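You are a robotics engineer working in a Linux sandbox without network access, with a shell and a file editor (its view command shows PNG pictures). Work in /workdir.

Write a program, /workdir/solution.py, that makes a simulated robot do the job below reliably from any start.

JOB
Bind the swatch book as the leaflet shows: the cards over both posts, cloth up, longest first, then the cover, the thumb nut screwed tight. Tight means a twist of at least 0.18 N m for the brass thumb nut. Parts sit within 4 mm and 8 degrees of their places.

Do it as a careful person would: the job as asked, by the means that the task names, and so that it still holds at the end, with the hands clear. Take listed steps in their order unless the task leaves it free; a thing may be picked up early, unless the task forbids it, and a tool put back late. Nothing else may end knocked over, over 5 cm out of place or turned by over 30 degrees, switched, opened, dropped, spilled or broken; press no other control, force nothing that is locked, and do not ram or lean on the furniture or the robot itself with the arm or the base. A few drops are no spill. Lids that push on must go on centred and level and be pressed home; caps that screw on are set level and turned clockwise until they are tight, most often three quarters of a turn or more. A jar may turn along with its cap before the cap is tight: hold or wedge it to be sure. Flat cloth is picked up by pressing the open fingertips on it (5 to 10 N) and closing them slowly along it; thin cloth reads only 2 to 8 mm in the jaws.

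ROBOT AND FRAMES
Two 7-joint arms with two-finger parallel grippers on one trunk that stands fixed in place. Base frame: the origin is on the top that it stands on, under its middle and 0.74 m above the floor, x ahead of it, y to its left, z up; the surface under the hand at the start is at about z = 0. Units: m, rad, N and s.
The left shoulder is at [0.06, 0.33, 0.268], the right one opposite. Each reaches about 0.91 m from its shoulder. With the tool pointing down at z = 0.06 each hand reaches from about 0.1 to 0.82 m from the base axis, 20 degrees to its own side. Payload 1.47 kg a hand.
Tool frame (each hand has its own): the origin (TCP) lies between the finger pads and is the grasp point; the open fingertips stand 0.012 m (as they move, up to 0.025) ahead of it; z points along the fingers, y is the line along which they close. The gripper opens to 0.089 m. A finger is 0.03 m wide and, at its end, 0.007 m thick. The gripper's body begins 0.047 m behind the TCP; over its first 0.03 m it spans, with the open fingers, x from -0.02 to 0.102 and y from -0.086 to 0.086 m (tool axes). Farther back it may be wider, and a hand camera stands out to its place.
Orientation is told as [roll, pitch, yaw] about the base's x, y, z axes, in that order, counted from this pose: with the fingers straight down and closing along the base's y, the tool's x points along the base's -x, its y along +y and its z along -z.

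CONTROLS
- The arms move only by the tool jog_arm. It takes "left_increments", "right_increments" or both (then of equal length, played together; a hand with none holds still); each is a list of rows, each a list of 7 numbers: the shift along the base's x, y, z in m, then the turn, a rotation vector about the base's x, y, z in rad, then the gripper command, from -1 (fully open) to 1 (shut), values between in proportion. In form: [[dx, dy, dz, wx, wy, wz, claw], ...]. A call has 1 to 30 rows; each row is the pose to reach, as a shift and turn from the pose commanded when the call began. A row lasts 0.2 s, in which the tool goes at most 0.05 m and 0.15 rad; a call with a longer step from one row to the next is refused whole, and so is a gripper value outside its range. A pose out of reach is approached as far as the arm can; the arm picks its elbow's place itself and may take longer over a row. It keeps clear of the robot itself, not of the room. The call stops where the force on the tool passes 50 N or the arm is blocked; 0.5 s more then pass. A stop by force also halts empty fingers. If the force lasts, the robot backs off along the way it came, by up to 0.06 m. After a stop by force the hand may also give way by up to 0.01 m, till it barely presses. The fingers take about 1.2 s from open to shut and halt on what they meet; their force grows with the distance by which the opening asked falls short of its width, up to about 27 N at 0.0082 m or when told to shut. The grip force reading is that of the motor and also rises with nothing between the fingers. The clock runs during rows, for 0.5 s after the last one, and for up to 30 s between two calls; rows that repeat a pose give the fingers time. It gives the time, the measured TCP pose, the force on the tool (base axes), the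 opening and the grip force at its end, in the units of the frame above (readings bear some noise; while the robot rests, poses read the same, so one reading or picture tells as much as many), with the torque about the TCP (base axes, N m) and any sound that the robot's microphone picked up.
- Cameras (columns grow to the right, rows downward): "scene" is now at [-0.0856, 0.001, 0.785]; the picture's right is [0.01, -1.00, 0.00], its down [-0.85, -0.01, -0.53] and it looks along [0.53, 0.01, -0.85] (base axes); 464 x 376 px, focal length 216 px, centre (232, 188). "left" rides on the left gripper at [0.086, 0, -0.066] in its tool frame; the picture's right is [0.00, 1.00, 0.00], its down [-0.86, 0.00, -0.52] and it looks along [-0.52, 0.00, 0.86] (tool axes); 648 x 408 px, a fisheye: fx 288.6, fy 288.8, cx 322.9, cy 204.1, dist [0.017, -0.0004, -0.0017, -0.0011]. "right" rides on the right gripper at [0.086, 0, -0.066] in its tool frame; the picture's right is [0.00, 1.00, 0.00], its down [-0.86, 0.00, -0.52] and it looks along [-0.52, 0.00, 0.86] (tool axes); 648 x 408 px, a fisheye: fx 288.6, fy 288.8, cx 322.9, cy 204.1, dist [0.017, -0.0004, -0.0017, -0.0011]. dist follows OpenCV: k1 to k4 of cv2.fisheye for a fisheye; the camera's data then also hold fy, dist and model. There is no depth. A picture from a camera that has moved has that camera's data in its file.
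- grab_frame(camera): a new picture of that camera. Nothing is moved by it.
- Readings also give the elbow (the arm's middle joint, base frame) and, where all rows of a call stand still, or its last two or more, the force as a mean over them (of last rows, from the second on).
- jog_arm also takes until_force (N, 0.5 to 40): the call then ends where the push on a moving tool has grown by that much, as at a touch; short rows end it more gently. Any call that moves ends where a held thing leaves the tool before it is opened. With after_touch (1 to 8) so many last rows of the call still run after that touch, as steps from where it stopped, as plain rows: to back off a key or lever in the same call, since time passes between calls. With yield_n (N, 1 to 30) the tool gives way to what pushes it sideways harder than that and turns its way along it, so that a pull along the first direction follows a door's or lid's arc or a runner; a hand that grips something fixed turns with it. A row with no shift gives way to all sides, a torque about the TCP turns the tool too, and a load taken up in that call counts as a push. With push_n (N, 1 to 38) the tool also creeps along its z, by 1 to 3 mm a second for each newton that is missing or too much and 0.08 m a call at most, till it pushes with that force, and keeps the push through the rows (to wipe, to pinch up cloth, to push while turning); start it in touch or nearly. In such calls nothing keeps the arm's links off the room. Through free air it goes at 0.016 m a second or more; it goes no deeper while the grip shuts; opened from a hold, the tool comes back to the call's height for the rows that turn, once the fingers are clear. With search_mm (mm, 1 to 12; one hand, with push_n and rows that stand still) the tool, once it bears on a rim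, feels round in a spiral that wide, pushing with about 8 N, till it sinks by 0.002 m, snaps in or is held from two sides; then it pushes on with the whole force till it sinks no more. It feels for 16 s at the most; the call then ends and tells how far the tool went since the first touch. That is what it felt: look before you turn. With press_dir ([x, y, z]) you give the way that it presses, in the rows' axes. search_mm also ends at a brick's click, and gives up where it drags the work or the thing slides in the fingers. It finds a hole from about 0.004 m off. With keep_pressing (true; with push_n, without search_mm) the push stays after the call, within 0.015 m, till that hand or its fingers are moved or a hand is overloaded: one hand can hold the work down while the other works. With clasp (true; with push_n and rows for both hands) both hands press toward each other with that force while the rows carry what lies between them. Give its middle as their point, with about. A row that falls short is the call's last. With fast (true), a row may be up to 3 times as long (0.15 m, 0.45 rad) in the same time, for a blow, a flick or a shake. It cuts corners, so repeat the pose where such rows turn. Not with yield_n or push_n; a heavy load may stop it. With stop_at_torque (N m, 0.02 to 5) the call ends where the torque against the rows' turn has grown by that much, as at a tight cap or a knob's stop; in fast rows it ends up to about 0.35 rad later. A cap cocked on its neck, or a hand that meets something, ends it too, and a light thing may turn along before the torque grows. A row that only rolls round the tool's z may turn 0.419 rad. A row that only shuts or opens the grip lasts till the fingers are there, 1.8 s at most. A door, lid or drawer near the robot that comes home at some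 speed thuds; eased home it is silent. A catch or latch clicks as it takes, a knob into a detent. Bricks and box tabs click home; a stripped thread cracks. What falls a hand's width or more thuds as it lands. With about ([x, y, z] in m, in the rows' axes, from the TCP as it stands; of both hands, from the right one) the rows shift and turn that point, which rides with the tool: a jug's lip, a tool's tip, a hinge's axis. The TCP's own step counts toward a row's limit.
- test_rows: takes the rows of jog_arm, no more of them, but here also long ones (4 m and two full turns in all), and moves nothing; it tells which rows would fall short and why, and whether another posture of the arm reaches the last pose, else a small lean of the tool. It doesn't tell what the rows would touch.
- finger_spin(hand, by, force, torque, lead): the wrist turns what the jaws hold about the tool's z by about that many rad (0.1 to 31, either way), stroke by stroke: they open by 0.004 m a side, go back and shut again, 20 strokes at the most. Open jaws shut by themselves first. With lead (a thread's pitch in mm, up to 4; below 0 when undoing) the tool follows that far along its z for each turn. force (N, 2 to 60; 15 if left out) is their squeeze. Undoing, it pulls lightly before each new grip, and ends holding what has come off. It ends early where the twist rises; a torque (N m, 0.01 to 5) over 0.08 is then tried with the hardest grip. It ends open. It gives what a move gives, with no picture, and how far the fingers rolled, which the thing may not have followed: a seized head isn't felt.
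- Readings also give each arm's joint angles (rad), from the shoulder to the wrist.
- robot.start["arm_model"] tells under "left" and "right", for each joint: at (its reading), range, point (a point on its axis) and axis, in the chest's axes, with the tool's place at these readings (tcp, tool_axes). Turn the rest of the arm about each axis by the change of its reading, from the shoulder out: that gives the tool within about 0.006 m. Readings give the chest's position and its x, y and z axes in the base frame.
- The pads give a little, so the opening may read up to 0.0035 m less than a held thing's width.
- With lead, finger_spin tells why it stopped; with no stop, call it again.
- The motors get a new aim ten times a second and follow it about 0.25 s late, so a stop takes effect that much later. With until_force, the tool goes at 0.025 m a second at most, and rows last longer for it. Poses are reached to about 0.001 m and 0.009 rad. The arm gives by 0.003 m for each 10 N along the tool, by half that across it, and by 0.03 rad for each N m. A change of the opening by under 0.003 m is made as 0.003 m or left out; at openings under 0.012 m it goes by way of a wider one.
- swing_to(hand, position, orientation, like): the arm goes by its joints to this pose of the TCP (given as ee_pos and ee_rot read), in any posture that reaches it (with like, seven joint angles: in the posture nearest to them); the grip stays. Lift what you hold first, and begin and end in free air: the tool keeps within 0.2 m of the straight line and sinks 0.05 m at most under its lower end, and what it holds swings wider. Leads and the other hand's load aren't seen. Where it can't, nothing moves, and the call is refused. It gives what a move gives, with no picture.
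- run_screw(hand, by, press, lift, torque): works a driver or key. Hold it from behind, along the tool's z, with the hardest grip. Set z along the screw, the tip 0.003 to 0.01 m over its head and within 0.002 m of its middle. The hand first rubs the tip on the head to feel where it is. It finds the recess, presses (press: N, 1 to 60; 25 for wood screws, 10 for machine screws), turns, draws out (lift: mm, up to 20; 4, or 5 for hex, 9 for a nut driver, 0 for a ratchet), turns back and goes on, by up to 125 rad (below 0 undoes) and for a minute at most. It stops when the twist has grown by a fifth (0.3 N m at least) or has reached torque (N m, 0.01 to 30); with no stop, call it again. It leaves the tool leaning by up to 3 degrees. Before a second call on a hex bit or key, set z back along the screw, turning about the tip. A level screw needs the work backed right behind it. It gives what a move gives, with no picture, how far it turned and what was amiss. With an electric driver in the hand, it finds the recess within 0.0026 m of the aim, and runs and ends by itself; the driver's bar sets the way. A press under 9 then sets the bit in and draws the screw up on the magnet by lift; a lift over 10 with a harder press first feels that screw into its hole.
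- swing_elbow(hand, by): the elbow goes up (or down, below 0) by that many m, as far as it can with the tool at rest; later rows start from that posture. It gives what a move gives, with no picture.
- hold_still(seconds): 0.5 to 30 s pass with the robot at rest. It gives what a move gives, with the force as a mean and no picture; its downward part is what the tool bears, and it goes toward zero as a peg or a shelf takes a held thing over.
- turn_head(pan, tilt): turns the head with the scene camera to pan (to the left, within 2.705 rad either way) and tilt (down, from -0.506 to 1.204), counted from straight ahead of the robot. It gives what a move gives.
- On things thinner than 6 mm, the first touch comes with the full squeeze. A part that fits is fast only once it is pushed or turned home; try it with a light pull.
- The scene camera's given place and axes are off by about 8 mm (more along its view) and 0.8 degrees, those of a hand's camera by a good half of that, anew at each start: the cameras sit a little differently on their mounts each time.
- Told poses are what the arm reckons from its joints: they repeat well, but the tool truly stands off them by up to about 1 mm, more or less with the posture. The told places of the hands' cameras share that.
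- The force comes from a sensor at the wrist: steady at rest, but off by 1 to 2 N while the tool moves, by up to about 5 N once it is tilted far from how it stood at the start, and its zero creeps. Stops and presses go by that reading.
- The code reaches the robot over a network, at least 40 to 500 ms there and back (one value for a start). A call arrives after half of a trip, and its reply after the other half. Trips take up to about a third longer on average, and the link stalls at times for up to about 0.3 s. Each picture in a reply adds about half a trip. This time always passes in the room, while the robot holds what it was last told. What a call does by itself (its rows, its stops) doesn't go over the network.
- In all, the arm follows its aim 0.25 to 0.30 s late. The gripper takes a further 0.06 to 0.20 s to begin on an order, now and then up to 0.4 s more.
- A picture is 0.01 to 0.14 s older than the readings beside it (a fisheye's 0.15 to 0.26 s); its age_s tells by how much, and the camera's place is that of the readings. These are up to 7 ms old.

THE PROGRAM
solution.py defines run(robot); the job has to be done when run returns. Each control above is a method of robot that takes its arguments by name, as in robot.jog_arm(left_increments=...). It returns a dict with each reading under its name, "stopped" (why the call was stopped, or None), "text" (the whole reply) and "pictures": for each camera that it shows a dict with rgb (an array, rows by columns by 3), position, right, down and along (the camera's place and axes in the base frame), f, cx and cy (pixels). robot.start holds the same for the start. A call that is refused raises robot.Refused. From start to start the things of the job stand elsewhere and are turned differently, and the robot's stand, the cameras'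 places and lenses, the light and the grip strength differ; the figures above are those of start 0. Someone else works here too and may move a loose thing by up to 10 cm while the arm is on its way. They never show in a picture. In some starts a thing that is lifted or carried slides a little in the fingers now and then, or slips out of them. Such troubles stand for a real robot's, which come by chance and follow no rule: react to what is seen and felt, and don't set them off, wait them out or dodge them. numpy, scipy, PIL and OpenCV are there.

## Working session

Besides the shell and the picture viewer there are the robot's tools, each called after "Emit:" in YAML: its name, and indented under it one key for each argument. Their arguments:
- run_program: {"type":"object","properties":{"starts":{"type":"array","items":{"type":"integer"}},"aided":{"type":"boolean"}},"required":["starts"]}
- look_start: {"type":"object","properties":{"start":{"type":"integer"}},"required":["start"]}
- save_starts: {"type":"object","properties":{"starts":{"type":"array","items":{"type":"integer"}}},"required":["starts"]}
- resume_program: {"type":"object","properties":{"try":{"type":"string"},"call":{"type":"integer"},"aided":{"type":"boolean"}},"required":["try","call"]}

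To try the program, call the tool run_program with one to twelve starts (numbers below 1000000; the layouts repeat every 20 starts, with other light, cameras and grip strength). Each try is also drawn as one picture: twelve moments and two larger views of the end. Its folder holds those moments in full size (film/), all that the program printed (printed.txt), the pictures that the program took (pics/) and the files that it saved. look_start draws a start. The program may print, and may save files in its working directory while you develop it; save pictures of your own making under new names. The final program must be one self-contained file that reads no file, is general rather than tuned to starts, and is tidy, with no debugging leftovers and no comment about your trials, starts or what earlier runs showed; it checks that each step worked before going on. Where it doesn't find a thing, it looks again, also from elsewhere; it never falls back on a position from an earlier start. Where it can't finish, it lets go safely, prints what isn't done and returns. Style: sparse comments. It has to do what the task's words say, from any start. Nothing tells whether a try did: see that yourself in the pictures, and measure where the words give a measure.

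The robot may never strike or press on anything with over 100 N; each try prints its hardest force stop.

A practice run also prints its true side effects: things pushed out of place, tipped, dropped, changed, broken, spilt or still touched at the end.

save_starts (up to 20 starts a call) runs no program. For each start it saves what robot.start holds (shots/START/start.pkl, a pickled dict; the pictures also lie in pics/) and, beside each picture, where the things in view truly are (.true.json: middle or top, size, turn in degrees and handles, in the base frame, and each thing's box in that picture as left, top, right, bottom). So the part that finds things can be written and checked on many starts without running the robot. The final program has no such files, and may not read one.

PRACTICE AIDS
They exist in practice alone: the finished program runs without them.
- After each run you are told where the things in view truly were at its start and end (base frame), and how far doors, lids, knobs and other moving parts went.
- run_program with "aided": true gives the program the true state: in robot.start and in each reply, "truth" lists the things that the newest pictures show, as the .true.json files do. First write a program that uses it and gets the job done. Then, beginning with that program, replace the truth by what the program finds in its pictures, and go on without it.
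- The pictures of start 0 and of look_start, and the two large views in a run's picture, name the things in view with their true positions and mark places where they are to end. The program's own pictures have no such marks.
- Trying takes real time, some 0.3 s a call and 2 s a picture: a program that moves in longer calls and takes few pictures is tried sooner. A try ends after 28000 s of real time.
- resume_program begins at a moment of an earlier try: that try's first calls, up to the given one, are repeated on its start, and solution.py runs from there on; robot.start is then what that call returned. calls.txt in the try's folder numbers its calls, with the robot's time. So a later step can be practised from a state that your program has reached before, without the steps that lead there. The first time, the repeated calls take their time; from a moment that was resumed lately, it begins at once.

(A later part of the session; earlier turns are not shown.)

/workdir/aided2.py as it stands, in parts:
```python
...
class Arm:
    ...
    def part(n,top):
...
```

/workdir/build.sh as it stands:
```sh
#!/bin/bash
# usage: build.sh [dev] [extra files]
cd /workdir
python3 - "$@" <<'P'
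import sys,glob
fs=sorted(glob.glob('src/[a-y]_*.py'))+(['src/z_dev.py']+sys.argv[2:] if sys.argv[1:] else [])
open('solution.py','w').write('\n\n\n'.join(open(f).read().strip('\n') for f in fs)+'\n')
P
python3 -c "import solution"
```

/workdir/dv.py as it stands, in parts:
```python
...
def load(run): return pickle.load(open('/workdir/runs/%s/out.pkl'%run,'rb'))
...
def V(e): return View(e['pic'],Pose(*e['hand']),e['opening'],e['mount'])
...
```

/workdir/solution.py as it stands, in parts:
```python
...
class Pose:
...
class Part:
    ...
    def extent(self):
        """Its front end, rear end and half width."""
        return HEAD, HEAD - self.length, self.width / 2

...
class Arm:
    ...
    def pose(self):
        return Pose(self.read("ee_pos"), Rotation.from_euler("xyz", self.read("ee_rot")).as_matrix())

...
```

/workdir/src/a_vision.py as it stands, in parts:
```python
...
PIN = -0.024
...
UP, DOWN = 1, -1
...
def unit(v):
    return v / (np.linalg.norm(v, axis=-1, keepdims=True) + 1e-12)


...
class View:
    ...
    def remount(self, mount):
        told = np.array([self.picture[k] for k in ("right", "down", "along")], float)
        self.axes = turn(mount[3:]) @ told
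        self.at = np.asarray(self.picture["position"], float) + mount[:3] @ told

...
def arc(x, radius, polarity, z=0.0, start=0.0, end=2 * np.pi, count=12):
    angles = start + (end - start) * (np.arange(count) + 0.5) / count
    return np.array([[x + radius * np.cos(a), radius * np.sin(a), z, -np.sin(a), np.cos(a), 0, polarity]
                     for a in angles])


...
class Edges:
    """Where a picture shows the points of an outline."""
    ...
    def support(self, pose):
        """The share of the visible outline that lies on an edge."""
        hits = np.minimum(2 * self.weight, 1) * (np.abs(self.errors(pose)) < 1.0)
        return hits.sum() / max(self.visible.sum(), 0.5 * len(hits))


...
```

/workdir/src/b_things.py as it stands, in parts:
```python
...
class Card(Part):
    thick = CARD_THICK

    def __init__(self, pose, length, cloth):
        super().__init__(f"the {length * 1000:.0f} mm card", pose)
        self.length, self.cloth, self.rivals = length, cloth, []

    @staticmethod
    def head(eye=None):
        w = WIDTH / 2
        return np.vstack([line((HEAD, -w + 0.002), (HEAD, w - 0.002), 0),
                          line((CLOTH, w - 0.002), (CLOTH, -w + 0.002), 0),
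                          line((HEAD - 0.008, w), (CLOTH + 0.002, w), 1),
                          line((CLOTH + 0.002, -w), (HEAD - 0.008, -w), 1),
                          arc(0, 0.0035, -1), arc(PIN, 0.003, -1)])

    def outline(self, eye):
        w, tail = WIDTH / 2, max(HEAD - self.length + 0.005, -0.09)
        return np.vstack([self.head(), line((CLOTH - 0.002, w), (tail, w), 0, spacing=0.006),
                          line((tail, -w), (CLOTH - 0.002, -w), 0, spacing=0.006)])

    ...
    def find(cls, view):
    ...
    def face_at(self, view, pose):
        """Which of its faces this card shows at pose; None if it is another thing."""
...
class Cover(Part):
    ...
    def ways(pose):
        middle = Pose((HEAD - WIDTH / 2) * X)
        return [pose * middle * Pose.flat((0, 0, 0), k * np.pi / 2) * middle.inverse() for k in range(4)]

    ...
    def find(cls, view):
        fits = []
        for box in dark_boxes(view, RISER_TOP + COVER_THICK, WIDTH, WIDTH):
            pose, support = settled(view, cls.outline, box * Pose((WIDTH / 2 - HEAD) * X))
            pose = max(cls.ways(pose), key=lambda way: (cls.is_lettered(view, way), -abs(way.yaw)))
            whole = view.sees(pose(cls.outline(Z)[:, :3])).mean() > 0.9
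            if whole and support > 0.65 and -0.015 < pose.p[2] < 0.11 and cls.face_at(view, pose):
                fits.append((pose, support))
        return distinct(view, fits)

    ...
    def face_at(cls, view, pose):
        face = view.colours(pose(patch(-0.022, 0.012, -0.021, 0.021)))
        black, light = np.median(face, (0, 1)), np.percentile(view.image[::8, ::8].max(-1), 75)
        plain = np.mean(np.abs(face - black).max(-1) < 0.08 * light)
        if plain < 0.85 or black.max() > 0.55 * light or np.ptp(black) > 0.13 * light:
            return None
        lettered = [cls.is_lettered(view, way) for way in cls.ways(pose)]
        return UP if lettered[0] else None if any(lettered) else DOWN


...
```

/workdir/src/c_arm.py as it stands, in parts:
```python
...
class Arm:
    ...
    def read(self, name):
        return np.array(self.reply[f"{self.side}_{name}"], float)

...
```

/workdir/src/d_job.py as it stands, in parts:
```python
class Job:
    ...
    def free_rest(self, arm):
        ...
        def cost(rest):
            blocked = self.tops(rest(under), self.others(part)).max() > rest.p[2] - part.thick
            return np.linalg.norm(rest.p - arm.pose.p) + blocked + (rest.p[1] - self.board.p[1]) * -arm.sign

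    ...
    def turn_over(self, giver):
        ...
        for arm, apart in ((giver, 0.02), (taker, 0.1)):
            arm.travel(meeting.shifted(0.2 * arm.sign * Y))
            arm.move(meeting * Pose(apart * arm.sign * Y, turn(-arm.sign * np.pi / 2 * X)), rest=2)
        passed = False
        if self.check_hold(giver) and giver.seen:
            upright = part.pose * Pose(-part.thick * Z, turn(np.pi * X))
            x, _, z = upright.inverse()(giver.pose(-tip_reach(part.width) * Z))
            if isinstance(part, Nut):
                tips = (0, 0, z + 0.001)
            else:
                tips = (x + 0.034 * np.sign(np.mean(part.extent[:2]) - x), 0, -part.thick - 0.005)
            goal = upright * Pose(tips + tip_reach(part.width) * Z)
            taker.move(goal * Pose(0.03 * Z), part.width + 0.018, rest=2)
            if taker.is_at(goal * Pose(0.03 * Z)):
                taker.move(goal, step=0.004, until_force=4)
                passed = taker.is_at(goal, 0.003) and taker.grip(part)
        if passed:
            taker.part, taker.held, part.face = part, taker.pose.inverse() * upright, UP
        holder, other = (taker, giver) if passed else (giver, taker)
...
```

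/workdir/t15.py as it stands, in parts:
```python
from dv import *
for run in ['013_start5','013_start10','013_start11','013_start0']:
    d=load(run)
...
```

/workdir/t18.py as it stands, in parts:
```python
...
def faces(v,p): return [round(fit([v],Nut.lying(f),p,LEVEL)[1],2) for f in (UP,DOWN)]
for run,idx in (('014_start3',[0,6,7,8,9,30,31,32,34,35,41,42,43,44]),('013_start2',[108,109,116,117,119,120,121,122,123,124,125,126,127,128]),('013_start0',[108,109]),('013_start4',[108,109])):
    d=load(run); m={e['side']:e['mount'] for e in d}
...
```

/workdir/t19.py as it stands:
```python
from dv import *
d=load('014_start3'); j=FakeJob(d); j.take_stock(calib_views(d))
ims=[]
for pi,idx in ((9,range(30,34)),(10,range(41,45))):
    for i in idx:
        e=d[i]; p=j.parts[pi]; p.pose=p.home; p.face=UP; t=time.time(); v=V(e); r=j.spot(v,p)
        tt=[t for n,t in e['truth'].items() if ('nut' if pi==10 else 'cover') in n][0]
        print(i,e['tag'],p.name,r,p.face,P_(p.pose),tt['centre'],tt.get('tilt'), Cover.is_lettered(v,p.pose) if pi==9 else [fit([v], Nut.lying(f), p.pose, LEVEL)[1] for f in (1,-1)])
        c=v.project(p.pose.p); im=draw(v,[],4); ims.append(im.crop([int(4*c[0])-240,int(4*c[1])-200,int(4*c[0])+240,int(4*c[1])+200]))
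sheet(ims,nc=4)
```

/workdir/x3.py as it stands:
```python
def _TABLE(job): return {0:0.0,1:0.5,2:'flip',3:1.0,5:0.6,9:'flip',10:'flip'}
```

View /workdir/v/m.png

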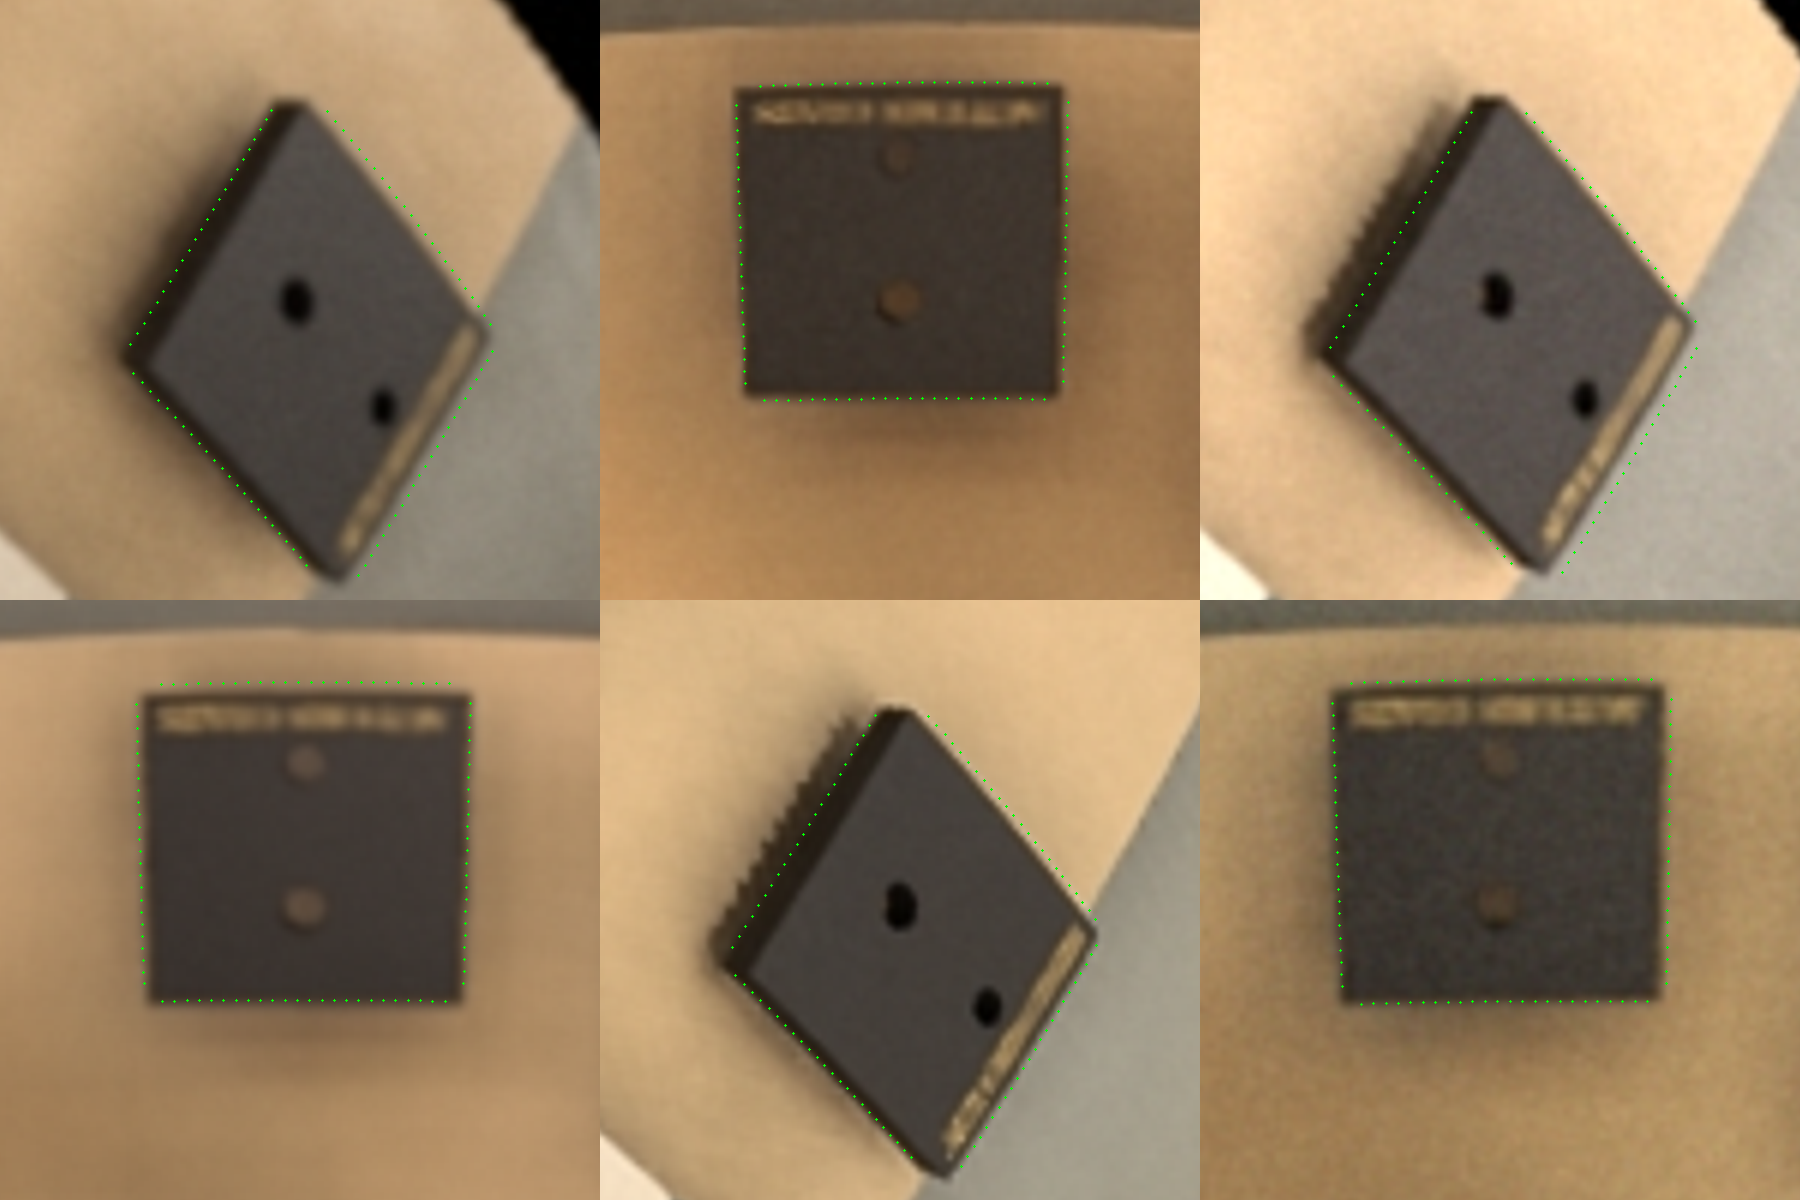

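```bash
cd /workdir && python3 - <<'E'
p='src/b_things.py'; s=open(p).read()
s=s.replace("key=lambda way: (cls.is_lettered(view, way), -abs(way.yaw)))","key=lambda way: cls.is_lettered(view, way) + 2 * cls.holes(view, way))")
s=s.replace('''    @staticmethod
    def is_lettered(''','''    @staticmethod
    def holes(view, pose):
        return Edges(view, np.vstack([arc(0, 0.0035, 0), arc(PIN, 0.003, 0)]), pose, 2).support(pose)

    @staticmethod
    def is_lettered(''')
s=s.replace('''        if plain < 0.85 or black.max() > 0.55 * light or np.ptp(black) > 0.13 * light:
            return None
        lettered = [cls.is_lettered(view, way) for way in cls.ways(pose)]
        return UP if lettered[0] else None if any(lettered) else DOWN
''','''        if plain < 0.75 or black.max() > 0.55 * light or np.ptp(black) > 0.13 * light:
            return None
        if cls.is_lettered(view, pose):
            return UP
        return DOWN if cls.holes(view, pose) > 0.55 else None
''')
open(p,'w').write(s)
E
python3 t19.py | head -4; python3 t20.py | sed 's/ seen[0-9.]*//g; s/ G[-0-9.]*//g'; ./build.sh dev x2.py x3.py
```

```text
30 _exp<run<run the cover True -1 [ 292.17 -190.62   42.72]|[0.   0.   0.64] [0.282, -0.191, 0.04] 180 False
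31 _exp<run<run the cover True -1 [ 291.93 -190.86   42.99]|[-0.   -0.    0.48] [0.282, -0.191, 0.04] 180 False
32 _exp<run<run the cover True -1 [ 291.89 -191.11   42.59]|[-0.    0.    0.37] [0.282, -0.191, 0.04] 180 False
33 _exp<run<run the cover True -1 [ 291.75 -192.02   41.31]|[ 0.   -0.    0.56] [0.282, -0.191, 0.04] 180 False
012_start1
2 t0 d0.28 L(1, []) | 4 t0 d0.29 L(1, []) | 6 t0 d0.29 L(1, [1]) | 8 t0 d0.29 L(1, [])
72 t0 d0.20 L(1, [1]) | 73 t0 d0.15 L(1, [1]) | 124 t0 d0.19 L(1, [1]) | 125 t0 d0.15 L(1, [1])
130 t0 d0.15 L(1, []) | 131 t0 d0.15 L(1, []) | 138 t0 d0.15 L(None, []) | 139 t0 d0.15 L(None, [])
140 t0 d0.15 L(None, []) | 141 t0 d0.15 L(None, [])
013_start2
2 t0 d0.28 L(1, []) | 4 t0 d0.28 L(1, [1]) | 6 t0 d0.29 L(1, [1]) | 8 t0 d0.29 L(1, [])
72 t0 d0.20 L(1, [1]) | 73 t0 d0.15 L(1, [1]) | 100 t0 d0.19 L(1, [1]) | 101 t0 d0.14 L(1, [1])
106 t0 d0.15 L(1, []) | 107 t0 d0.15 L(1, []) | 114 t0 d0.15 L(1, []) | 115 t0 d0.15 L(1, [])
116 t0 d0.18 L(1, []) | 117 t0 d0.24 L(1, [1]) | 118 t0 d0.14 L(1, []) | 119 t0 d0.14 L(1, [])
121 t0 d0.27 L(1, [1]) | 123 t0 d0.27 L(1, [1]) | 126 t0 d0.27 L(1, [1]) | 129 t0 d0.27 L(1, [1])
132 t0 d0.27 L(1, [1]) | 135 t0 d0.27 L(1, [1]) | 138 t0 d0.27 L(1, [1]) | 141 t0 d0.27 L(1, [1])
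144 t0 d0.27 L(1, [1]) | 147 t0 d0.27 L(1, [1])
013_start5
2 t0 d0.28 L(1, []) | 4 t0 d0.29 L(1, []) | 6 t0 d0.29 L(1, [1]) | 8 t0 d0.29 L(1, [])
72 t0 d0.20 L(1, [1]) | 73 t0 d0.15 L(1, []) | 82 t0 d0.32 L(1, [1])
013_start0
2 t0 d0.29 L(1, []) | 4 t0 d0.28 L(1, [1, 1]) | 6 t0 d0.29 L(1, [1]) | 8 t0 d0.29 L(1, [])
72 t0 d0.19 L(1, [1]) | 73 t0 d0.15 L(1, [1]) | 100 t0 d0.19 L(1, [1]) | 101 t0 d0.14 L(1, [1])
106 t0 d0.15 L(1, []) | 107 t0 d0.15 L(1, []) | 114 t0 d0.15 L(None, []) | 115 t0 d0.15 L(None, [])
116 t0 d0.15 L(None, []) | 117 t0 d0.15 L(None, [])
014_start3
2 t0 d0.29 L(1, []) | 4 t0 d0.28 L(1, []) | 6 t0 d0.28 L(1, [1]) | 8 t0 d0.29 L(1, [])
23 t0 d0.18 L(1, [1]) | 24 t0 d0.13 L(1, [1]) | 30 t180 d0.18 L(-1, [-1]) | 31 t180 d0.13 L(-1, [-1])
32 t180 d0.30 L(-1, [-1]) | 33 t180 d0.29 L(-1, [-1, 1]) | 34 t180 d0.18 L(-1, []) | 35 t180 d0.14 L(-1, [])
41 t180 d0.30 L(None, [-1]) | 43 t180 d0.28 L(-1, [-1])
```

```bash
cd /workdir && cat > t23.py <<'E'
from dv import *
for run in ['012_start1','013_start0','013_start10','013_start11','013_start4','014_start3']:
    d=load(run); m={x['side']:x['mount'] for x in d}; out=[]
    for i,e in enumerate(d[:14]+d[30:34]*(run[:3]=='014')):
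        v=V(e); v.remount(m[e['side']])
        for p in Cover.find(v):
            out.append('%d %s st%.2f h%.2f f%d'%(i,(p.p*1000).round(),unit(v.at-p.p)[2],Cover.holes(v,p),Cover.face_at(v,p)))
    print(run,' | '.join(out))
E
python3 t23.py
```

```text
012_start1 0 [604. 147.  31.] st0.63 h0.44 f1 | 6 [ 292. -190.   43.] st0.99 h0.41 f1
013_start0 4 [ 304. -131.   58.] st0.78 h0.32 f1 | 4 [300. 221.  45.] st0.61 h0.40 f1 | 6 [ 293. -141.   41.] st0.99 h0.29 f1 | 9 [ 291. -136.   42.] st0.65 h0.11 f1 | 10 [ 295. -129.   49.] st0.59 h0.47 f1
013_start10 4 [ 304. -231.   57.] st0.75 h0.21 f1 | 6 [ 292. -239.   42.] st0.99 h0.30 f1 | 9 [ 290. -234.   41.] st0.66 h0.19 f1
013_start11 6 [ 292. -190.   42.] st0.99 h0.75 f1 | 9 [ 292. -185.   45.] st0.64 h0.17 f1
013_start4 0 [605. 173.  25.] st0.66 h0.30 f1 | 4 [300. 170.  45.] st0.60 h0.42 f1 | 6 [ 291. -190.   43.] st0.99 h0.83 f1 | 9 [ 291. -185.   43.] st0.64 h0.19 f1 | 10 [ 307. -163.   62.] st0.58 h0.15 f1
014_start3 0 [600. 129.  33.] st0.64 h0.33 f1 | 6 [ 292. -191.   42.] st0.99 h0.58 f1 | 9 [ 292. -185.   44.] st0.65 h0.32 f1 | 14 [ 292. -191.   43.] st0.89 h1.00 f-1 | 15 [ 292. -191.   43.] st0.83 h0.92 f-1 | 16 [ 292. -191.   43.] st0.89 h1.00 f-1 | 17 [ 292. -192.   41.] st0.92 h1.00 f-1 | 17 [283. 179.  37.] st0.71 h0.50 f1
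```

Emit:
run_program:
  starts: [3]
  aided: true

```text
start 3: the program crashed; ended at 123 s after 42 calls; force stops 0; side effects: none; picture: runs/015_start3/film.png
truly, at the start (base frame, m): green swatch card middle [0.332, 0.085, 0.038], turned -90.0 degrees; orange swatch card middle [0.434, -0.19, 0.038], turned -90.0 degrees; cream swatch card middle [0.439, 0.255, 0.038], turned -90.0 degrees; blue swatch card middle [0.315, 0.17, 0.038], turned -90.0 degrees; yellow swatch card middle [0.45, -0.105, 0.038], turned -90.0 degrees; purple swatch card middle [0.455, 0.17, 0.038], turned -90.0 degrees; teal swatch card middle [0.299, -0.105, 0.038], turned -90.0 degrees; red swatch card middle [0.293, 0.255, 0.038], turned -90.0 degrees; pink swatch card middle [0.472, 0.085, 0.038], turned -90.0 degrees; black book cover middle [0.282, -0.19, 0.04], turned -90.0 degrees; brass thumb nut middle [0.36, -0.275, 0.035], turned -90.0 degrees; swatch book back middle [0.38, -0.01, 0.061], turned -90.0 degrees; swatch work board middle [0.38, -0.01, 0.018], turned -90.0 degrees; swatch book leaflet middle [0.639, -0.035, 0.133], turned -93.0 degrees; checked neckerchief middle [0.542, -0.518, 0.021], its own corners [[0.514, -0.556, 0.001], [0.441, -0.469, 0.004], [0.515, -0.456, 0.025], [0.67, -0.607, 0.001]], 26% lying open
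truly, at the end (base frame, m): green swatch card middle [0.332, 0.085, 0.038], turned -90.0 degrees; orange swatch card middle [0.434, -0.19, 0.038], turned -90.0 degrees; cream swatch card middle [0.439, 0.255, 0.038], turned -90.0 degrees; blue swatch card middle [0.315, 0.17, 0.038], turned -90.0 degrees; yellow swatch card middle [0.45, -0.105, 0.038], turned -90.0 degrees; purple swatch card middle [0.455, 0.17, 0.038], turned -90.0 degrees; teal swatch card middle [0.299, -0.105, 0.038], turned -90.0 degrees; red swatch card middle [0.293, 0.255, 0.038], turned -90.0 degrees; pink swatch card middle [0.472, 0.085, 0.038], turned -90.0 degrees; black book cover middle [0.282, -0.19, 0.04], turned -90.0 degrees; brass thumb nut middle [0.36, -0.275, 0.035], turned -90.0 degrees; teal t-shirt middle [0.527, 0.504, 0.036], its own corners (two of the hem, then the upper outer ends) [[0.519, 0.522, 0.025], [0.513, 0.502, 0.005], [0.588, 0.485, 0.005], [0.423, 0.48, 0.012]], the middle of its top edge [0.524, 0.442, 0.005], 19% lying open; sample basket middle [0.52, 0.5, 0.03], turned -90.0 degrees; checked neckerchief middle [0.542, -0.518, 0.021], its own corners [[0.514, -0.556, 0.001], [0.441, -0.469, 0.004], [0.515, -0.456, 0.025], [0.67, -0.607, 0.001]], 26% lying open; swatch book back middle [0.38, -0.01, 0.061], turned -90.0 degrees; swatch work board middle [0.38, -0.01, 0.018], turned -90.0 degrees
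{'the 151 mm card': 0.0, 'the 140 mm card': 0.5, 'the 131 mm card': 'flip', 'the 117 mm card': 1.0, 'the 96 mm card': 0.6, 'the cover': 'flip', 'the thumb nut': 'flip'}
Traceback (most recent call last):
  File "solution.py", line 1342, in run
    try: _run(_Robot(robot))
         ~~~~^^^^^^^^^^^^^^^
  File "solution.py", line 1283, in run
    job.run()
    ~~~~~~~^^
  File "solution.py", line 1373, in _exp
    self.add(part); print(part.name,'is on',_ST['t'])
    ~~~~~~~~^^^^^^
  File "solution.py", line 1329, in w
    _ST['best']=0; _ST['fits']=0; r=f(s,*a,**k)
                                    ~^^^^^^^^^^
  File "solution.py", line 1091, in add
    if not self.pick(arm, part):
           ~~~~~~~~~^^^^^^^^^^^
  File "solution.py", line 1329, in w
    _ST['best']=0; _ST['fits']=0; r=f(s,*a,**k)
                                    ~^^^^^^^^^^
  File "solution.py", line 946, in pick
    if arm.move(goal * Pose(-by_touch * advance * Z), step=0.004, until_force=4):
                            ^^^^^^^^^
TypeError: The numpy boolean negative, the `-` operator, is not supported, use the `~` operator or the logical_not function instead.
```

```bash
cd /workdir && python3 - <<'E'
p='src/d_job.py'; s=open(p).read()
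s=s.replace("goal * Pose(-by_touch * advance * Z), step","goal * Pose(-advance * by_touch * Z), step")
s=s.replace("        tips = (0, 0, z + 0.001)","        tips = (z + 0.001) * Z")
s=s.replace("tips = (x + 0.034 * np.sign(np.mean(part.extent[:2]) - x), 0, -part.thick - 0.005)","tips = (x + 0.034 * np.sign(np.mean(part.extent[:2]) - x)) * X - (part.thick + 0.005) * Z")
s=s.replace("return np.linalg.norm(rest.p - arm.pose.p) + blocked + (rest.p[1] - self.board.p[1]) * -arm.sign","return np.linalg.norm(rest.p - arm.pose.p) + blocked - (rest.p[1] - self.board.p[1]) * arm.sign")
open(p,'w').write(s)
E
./build.sh dev x2.py x3.py; python3 -m pyflakes solution.py 2>&1 | head
```

```text
python3.13: No module named pyflakes
```

Emit:
run_program:
  starts: [3]
  aided: true

```text
start 3: the program ran to its end; ended at 895 s after 433 calls; force stops 0; side effects: none; picture: runs/016_start3/film.png
truly, at the start (base frame, m): green swatch card middle [0.332, 0.085, 0.038], turned -90.0 degrees; orange swatch card middle [0.434, -0.19, 0.038], turned -90.0 degrees; cream swatch card middle [0.439, 0.255, 0.038], turned -90.0 degrees; blue swatch card middle [0.315, 0.17, 0.038], turned -90.0 degrees; yellow swatch card middle [0.45, -0.105, 0.038], turned -90.0 degrees; purple swatch card middle [0.455, 0.17, 0.038], turned -90.0 degrees; teal swatch card middle [0.299, -0.105, 0.038], turned -90.0 degrees; red swatch card middle [0.293, 0.255, 0.038], turned -90.0 degrees; pink swatch card middle [0.472, 0.085, 0.038], turned -90.0 degrees; black book cover middle [0.282, -0.19, 0.04], turned -90.0 degrees; brass thumb nut middle [0.36, -0.275, 0.035], turned -90.0 degrees; swatch book back middle [0.38, -0.01, 0.061], turned -90.0 degrees; swatch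 work board middle [0.38, -0.01, 0.018], turned -90.0 degrees; swatch book leaflet middle [0.639, -0.035, 0.133], turned -93.0 degrees; checked neckerchief middle [0.542, -0.518, 0.021], its own corners [[0.514, -0.556, 0.001], [0.441, -0.469, 0.004], [0.515, -0.456, 0.025], [0.67, -0.607, 0.001]], 26% lying open
truly, at the end (base frame, m): green swatch card middle [0.38, -0.009, 0.039], turned -90.0 degrees; orange swatch card middle [0.385, -0.009, 0.043], turned -90.0 degrees; cream swatch card middle [0.39, -0.009, 0.047], turned 90.0 degrees; blue swatch card middle [0.315, 0.17, 0.038], turned -90.0 degrees; yellow swatch card middle [0.45, -0.104, 0.038], turned -89.0 degrees; purple swatch card middle [0.455, 0.17, 0.038], turned -90.0 degrees; teal swatch card middle [0.299, -0.105, 0.038], turned -90.0 degrees; red swatch card middle [0.293, 0.255, 0.038], turned -90.0 degrees; pink swatch card middle [0.472, 0.085, 0.038], turned -90.0 degrees; black book cover middle [0.282, -0.19, 0.04], turned -90.0 degrees; brass thumb nut middle [0.36, -0.275, 0.035], turned -90.0 degrees; teal t-shirt middle [0.527, 0.504, 0.036], its own corners (two of the hem, then the upper outer ends) [[0.519, 0.522, 0.025], [0.513, 0.502, 0.005], [0.588, 0.485, 0.005], [0.423, 0.48, 0.012]], the middle of its top edge [0.524, 0.442, 0.005], 19% lying open; sample basket middle [0.52, 0.5, 0.03], turned -90.0 degrees; checked neckerchief middle [0.542, -0.518, 0.021], its own corners [[0.514, -0.556, 0.001], [0.441, -0.469, 0.004], [0.515, -0.456, 0.025], [0.67, -0.607, 0.001]], 26% lying open; swatch book back middle [0.38, -0.009, 0.061], turned -90.0 degrees; swatch work board middle [0.38, -0.01, 0.018], turned -90.0 degrees
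{'the 151 mm card': 0.0, 'the 140 mm card': 0.5, 'the 132 mm card': 'flip', 'the 117 mm card': 1.0, 'the 96 mm card': 0.6, 'the cover': 'flip', 'the thumb nut': 'flip'}
DROP the 151 mm card [0.38 0.09 0.14] 122.1
the 151 mm card is on 177.6
DROP the 140 mm card [ 0.46 -0.1   0.14] 200.6
the 140 mm card is on 337.6
FLIPPED the 132 mm card 389.1
Stopped: the 132 mm card would not go on. Not done: the 132 mm card, the 117 mm card, the 106 mm card, the 96 mm card, the 85 mm card, the 74 mm card, the 66 mm card, the cover, the thumb nut.
```

```bash
cd /workdir && grep -n '##\|!!!!' runs/016_start3/log.txt | cut -c1-190 | sed -n '1,100p'
```

```text
15:14 ## calibrate -> (, , , , , ) [ 4.65  0.94  0.69 -0.1  -0.11  0.13][439.99 -10.26  37.  ]|[ 0.   -0.   -0.04] (best 1.00 of 370)
30:28 ## calibrate -> (, , , , , ) [ 1.14  2.62  4.29 -0.18 -0.13 -0.01][440.26 -10.07  36.99]|[ 0.   -0.   -0.03] (best 1.00 of 266)
31:28 ## take_stock -> None 
49:34 ## measure_posts -> True left [440.2   -9.15  37.  ]|[-0.   -0.   -0.05] sup 0.88 (best 0.88 of 1)
52:36 ## spot -> True the 151 mm card face 1 [391.97  85.73  39.33]|[-0.    0.    0.01] (best 1.00 of 2)
55:38 ## spot -> True the 151 mm card face 1 [392.14  86.15  39.63]|[0. 0. 0.] (best 1.00 of 2)
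60:42 ## check_hold -> True [  7.07   0.27 -11.26]|[-0.01  0.05  0.16] (best 0.83 of 1)
61:42 ## pick -> True  (best 0.83 of 1)
64:44 ## check_hold -> True [  7.22   0.31 -11.33]|[ 0.04 -0.13  0.21] (best 0.71 of 86)
66:!!!! DROP the 151 mm card at [384.9  85.8 140.1]|[ 0.06 -0.   -0.11]
71:49 ## check_hold -> False None (best 0.00 of 0)
77:54 ## on_top -> None the 151 mm card (best 0.35 of 7)
82:58 ## measure_posts -> True left [441.01  -8.63  37.  ]|[-0.   -0.   -0.01] sup 0.83 (best 0.83 of 1)
85:60 ## spot -> True the 151 mm card face 1 [395.93  86.75  40.2 ]|[0.  0.  0.8] (best 1.00 of 40)
86:60 ## pick -> False  (best 1.00 of 40)
89:62 ## spot -> True the 151 mm card face 1 [395.95  87.19  39.31]|[0.   0.   0.75] (best 1.00 of 2)
92:64 ## spot -> True the 151 mm card face 1 [396.05  87.38  39.4 ]|[0.   0.   0.76] (best 1.00 of 2)
97:68 ## check_hold -> True [  6.64   0.29 -11.28]|[-0.04 -0.12 -0.03] (best 0.82 of 1)
98:68 ## pick -> True  (best 0.82 of 1)
101:70 ## check_hold -> True [  6.7    0.32 -11.33]|[-0.05 -0.11 -0.  ] (best 0.68 of 86)
104:72 ## check_hold -> True [  6.72   0.33 -11.4 ]|[-0.01 -0.05  0.01] (best 0.77 of 1)
113:80 ## lower -> True [ 0.41  0.52 11.6 ]|[ 0.22 -0.05  0.13] (best 0.00 of 0)
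115:81 ## check_hold -> True [  6.67   0.37 -11.34]|[ 0.03 -0.05  0.03] (best 0.73 of 31)
122:87 ## on_top -> [-0.5   0.21 -0.22  0.09 -0.13  0.2 ] the 151 mm card (best 0.91 of 1)
123:87 ## measure_posts -> True left [440.72  -9.05  37.  ]|[ 0.   -0.   -0.07] sup 0.85 (best 0.85 of 1)
124:87 ## add -> None  (best 0.85 of 1)
130:92 ## measure_posts -> True right [441.15  -9.72  37.  ]|[ 0.   -0.    0.01] sup 0.87 (best 0.87 of 1)
133:94 ## spot -> True the 140 mm card face 1 [ 488.27 -190.59   38.94]|[-0.   -0.   -0.01] (best 0.99 of 2)
136:96 ## spot -> True the 140 mm card face 1 [ 488.38 -190.13   38.82]|[-0.    0.   -0.06] (best 1.00 of 2)
141:100 ## check_hold -> True [  6.99  -0.11 -12.18]|[-0.3   0.37 -0.11] (best 0.87 of 1)
142:100 ## pick -> True  (best 0.87 of 1)
145:102 ## check_hold -> True [  6.96  -0.2  -12.1 ]|[-0.42  0.29 -0.22] (best 0.83 of 1)
147:!!!! DROP the 140 mm card at [ 457.2 -100.4  137.2]|[ 0.63 -0.57  0.12]
152:107 ## check_hold -> False None (best 0.00 of 0)
158:112 ## on_top -> None the 140 mm card (best 0.65 of 7)
163:116 ## measure_posts -> True right [440.89  -9.61  37.  ]|[-0.    0.    0.21] sup 0.83 (best 0.83 of 1)
166:118 ## spot -> False the 140 mm card face 1 [439.92 -10.36  42.82]|[-2.31  3.13 -0.2 ] (best 1.00 of 17)
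169:120 ## spot -> True the 140 mm card face 1 [468.6  -98.67  44.18]|[ 0.   -0.    0.15] (best 1.00 of 61)
170:120 ## search -> None  (best 1.00 of 61)
171:120 ## pick -> False  (best 1.00 of 61)
174:122 ## spot -> True the 140 mm card face 1 [469.79 -98.99  42.57]|[0.   0.   0.14] (best 0.94 of 2)
175:122 ## spot -> False the 132 mm card face 1 [487.01 254.33  41.8 ]|[-0.   -0.    0.18] (best 1.00 of 43)
176:122 ## spot -> False the 117 mm card face 1 [358.72 170.04  40.77]|[ 0.   -0.    0.11] (best 1.00 of 43)
177:122 ## spot -> False the 106 mm card face 1 [ 487.32 -104.61   39.19]|[-0.   -0.    0.08] (best 1.00 of 44)
178:122 ## spot -> True the 96 mm card face 1 [487.92 168.72  38.88]|[0.  0.  0.3] (best 0.99 of 3)
179:122 ## spot -> False the 85 mm card face 1 [ 325.71 -106.49   40.64]|[-0.   -0.    0.07] (best 1.00 of 43)
180:122 ## spot -> False the 74 mm card face 1 [314.37 255.34  39.75]|[ 0.   -0.    0.12] (best 1.00 of 43)
181:122 ## spot -> True the 66 mm card face 1 [488.42  84.48  38.39]|[ 0.   -0.   -0.02] (best 1.00 of 2)
182:122 ## spot -> False the cover face 1 [ 292.27 -190.81   41.07]|[-0.    0.    0.18] (best 0.90 of 18)
183:122 ## spot -> True the thumb nut face 1 [ 360.24 -277.97   38.26]|[ 0. -0. -0.] (best 0.98 of 4)
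186:124 ## spot -> True the 140 mm card face 1 [469.87 -98.72  42.47]|[0.   0.   0.16] (best 1.00 of 3)
192:129 ## pick -> False  (best 1.00 of 3)
196:132 ## spot -> True the 140 mm card face 1 [ 469.07 -100.07   42.55]|[ 0.    0.   -1.05] (best 0.97 of 3)
197:132 ## spot -> False the 132 mm card face 1 [487.01 254.33  41.8 ]|[-0.   -0.    0.18] (best 1.00 of 46)
198:132 ## spot -> False the 117 mm card face 1 [358.72 170.04  40.77]|[ 0.   -0.    0.11] (best 1.00 of 46)
199:132 ## spot -> False the 106 mm card face 1 [ 487.32 -104.61   39.19]|[-0.   -0.    0.08] (best 1.00 of 46)
200:132 ## spot -> True the 96 mm card face 1 [487.74 168.14  39.19]|[ 0.   -0.    0.27] (best 1.00 of 3)
201:132 ## spot -> False the 85 mm card face 1 [ 325.71 -106.49   40.64]|[-0.   -0.    0.07] (best 1.00 of 46)
202:132 ## spot -> False the 74 mm card face 1 [314.37 255.34  39.75]|[ 0.   -0.    0.12] (best 1.00 of 46)
203:132 ## spot -> True the 66 mm card face 1 [488.27  84.49  38.36]|[0.   0.   0.04] (best 1.00 of 2)
204:132 ## spot -> False the cover face 1 [ 292.27 -190.81   41.07]|[-0.    0.    0.18] (best 0.69 of 22)
205:132 ## spot -> True the thumb nut face 1 [ 360.08 -277.96   38.41]|[ 0. -0. -0.] (best 1.00 of 4)
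208:134 ## spot -> True the 140 mm card face 1 [469.18 -99.91  42.89]|[-0.    0.   -1.05] (best 1.00 of 2)
214:139 ## check_hold -> True [  7.51   0.   -17.73]|[-0.    0.17  0.  ] (best 0.38 of 86)
215:139 ## pick -> True  (best 0.38 of 86)
218:141 ## check_hold -> True [  7.51   0.   -17.73]|[-0.    0.17  0.  ] (best 0.41 of 86)
220:142 ## check_hold -> True [  7.51   0.   -17.73]|[-0.    0.17  0.  ] (best 0.37 of 86)
226:147 ## put_back -> None  (best 0.00 of 0)
229:149 ## spot -> True the 140 mm card face 1 [ 487.07 -191.39   40.87]|[ 1.56 -3.1   0.83] (best 0.94 of 1)
232:151 ## spot -> True the 140 mm card face 1 [ 487.87 -190.95   38.68]|[-0.    0.    0.54] (best 0.98 of 2)
237:155 ## check_hold -> True [  6.93  -0.19 -11.71]|[-0.48  0.08 -0.07] (best 0.83 of 1)
238:155 ## pick -> True  (best 0.83 of 1)
241:157 ## check_hold -> True [  7.03  -0.17 -11.87]|[-0.75  0.28 -0.13] (best 0.82 of 1)
244:159 ## check_hold -> True [  7.07  -0.2  -11.85]|[-0.91  0.14 -0.15] (best 0.80 of 1)
251:165 ## lower -> True [ 0.02 -0.27 14.28]|[ 0.41 -0.09  0.04] (best 0.00 of 0)
253:166 ## check_hold -> True [  6.86  -0.29 -11.64]|[-0.96  0.3  -0.19] (best 0.69 of 86)
260:172 ## on_top -> [ 0.16 -0.59 -1.01 -0.14 -0.23 -0.39] the 140 mm card (best 0.90 of 1)
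261:172 ## measure_posts -> True right [440.88 -10.06  37.  ]|[-0.   -0.    0.12] sup 0.84 (best 0.84 of 1)
262:172 ## add -> None  (best 0.84 of 1)
266:175 ## spot -> True the 132 mm card face 1 [487.64 255.72  40.  ]|[-0.   -0.   -0.01] (best 1.00 of 2)
269:177 ## spot -> True the 132 mm card face 1 [488.   255.67  39.72]|[-0.    0.    0.01] (best 1.00 of 2)
274:181 ## check_hold -> True [105.92   0.51 -10.28]|[-0.35  0.07  0.06] (best 0.98 of 1)
275:181 ## pick -> True  (best 0.98 of 1)
282:187 ## check_hold -> True [106.28   0.54 -10.47]|[-0.53  0.03  0.1 ] (best 0.76 of 31)
290:194 ## turn_over ->   (best 0.76 of 31)
296:199 ## put_back -> None  (best 0.00 of 0)
297:!!!! FLIPPED
300:201 ## spot -> True the 132 mm card face -1 [ 490.09 -191.44   39.1 ]|[-0.    0.    0.01] (best 1.00 of 24)
301:201 ## spot -> True the 117 mm card face -1 [ 490.09 -191.44   39.1 ]|[-0.    0.    0.01] (best 1.00 of 24)
302:201 ## spot -> True the 106 mm card face 1 [ 488.22 -104.28   39.7 ]|[-0.   -0.    1.27] (best 0.99 of 2)
303:201 ## spot -> True the 96 mm card face -1 [ 490.09 -191.44   39.1 ]|[-0.    0.    0.01] (best 1.00 of 24)
304:201 ## spot -> True the 85 mm card face -1 [ 490.09 -191.44   39.1 ]|[-0.    0.    0.01] (best 1.00 of 24)
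305:201 ## spot -> True the 74 mm card face -1 [ 490.09 -191.44   39.1 ]|[-0.    0.    0.01] (best 1.00 of 24)
306:201 ## spot -> True the 66 mm card face 1 [487.8   81.38  40.23]|[0.   0.   0.16] (best 0.88 of 2)
307:201 ## spot -> False the cover face 1 [ 292.27 -190.81   41.07]|[-0.    0.    0.18] (best 0.28 of 10)
308:201 ## spot -> False the thumb nut face 1 [ 360.08 -277.96   38.41]|[ 0. -0. -0.] (best 0.62 of 4)
311:203 ## spot -> True the 132 mm card face -1 [ 489.65 -191.39   39.  ]|[ 0.    0.   -0.27] (best 1.00 of 12)
316:207 ## check_hold -> True [105.98   0.31 -12.31]|[-0.09  0.07  0.16] (best 0.82 of 1)
317:207 ## pick -> True  (best 0.82 of 1)
320:209 ## check_hold -> True [105.69   0.31 -12.09]|[-0.18 -0.09  0.24] (best 0.67 of 86)
```

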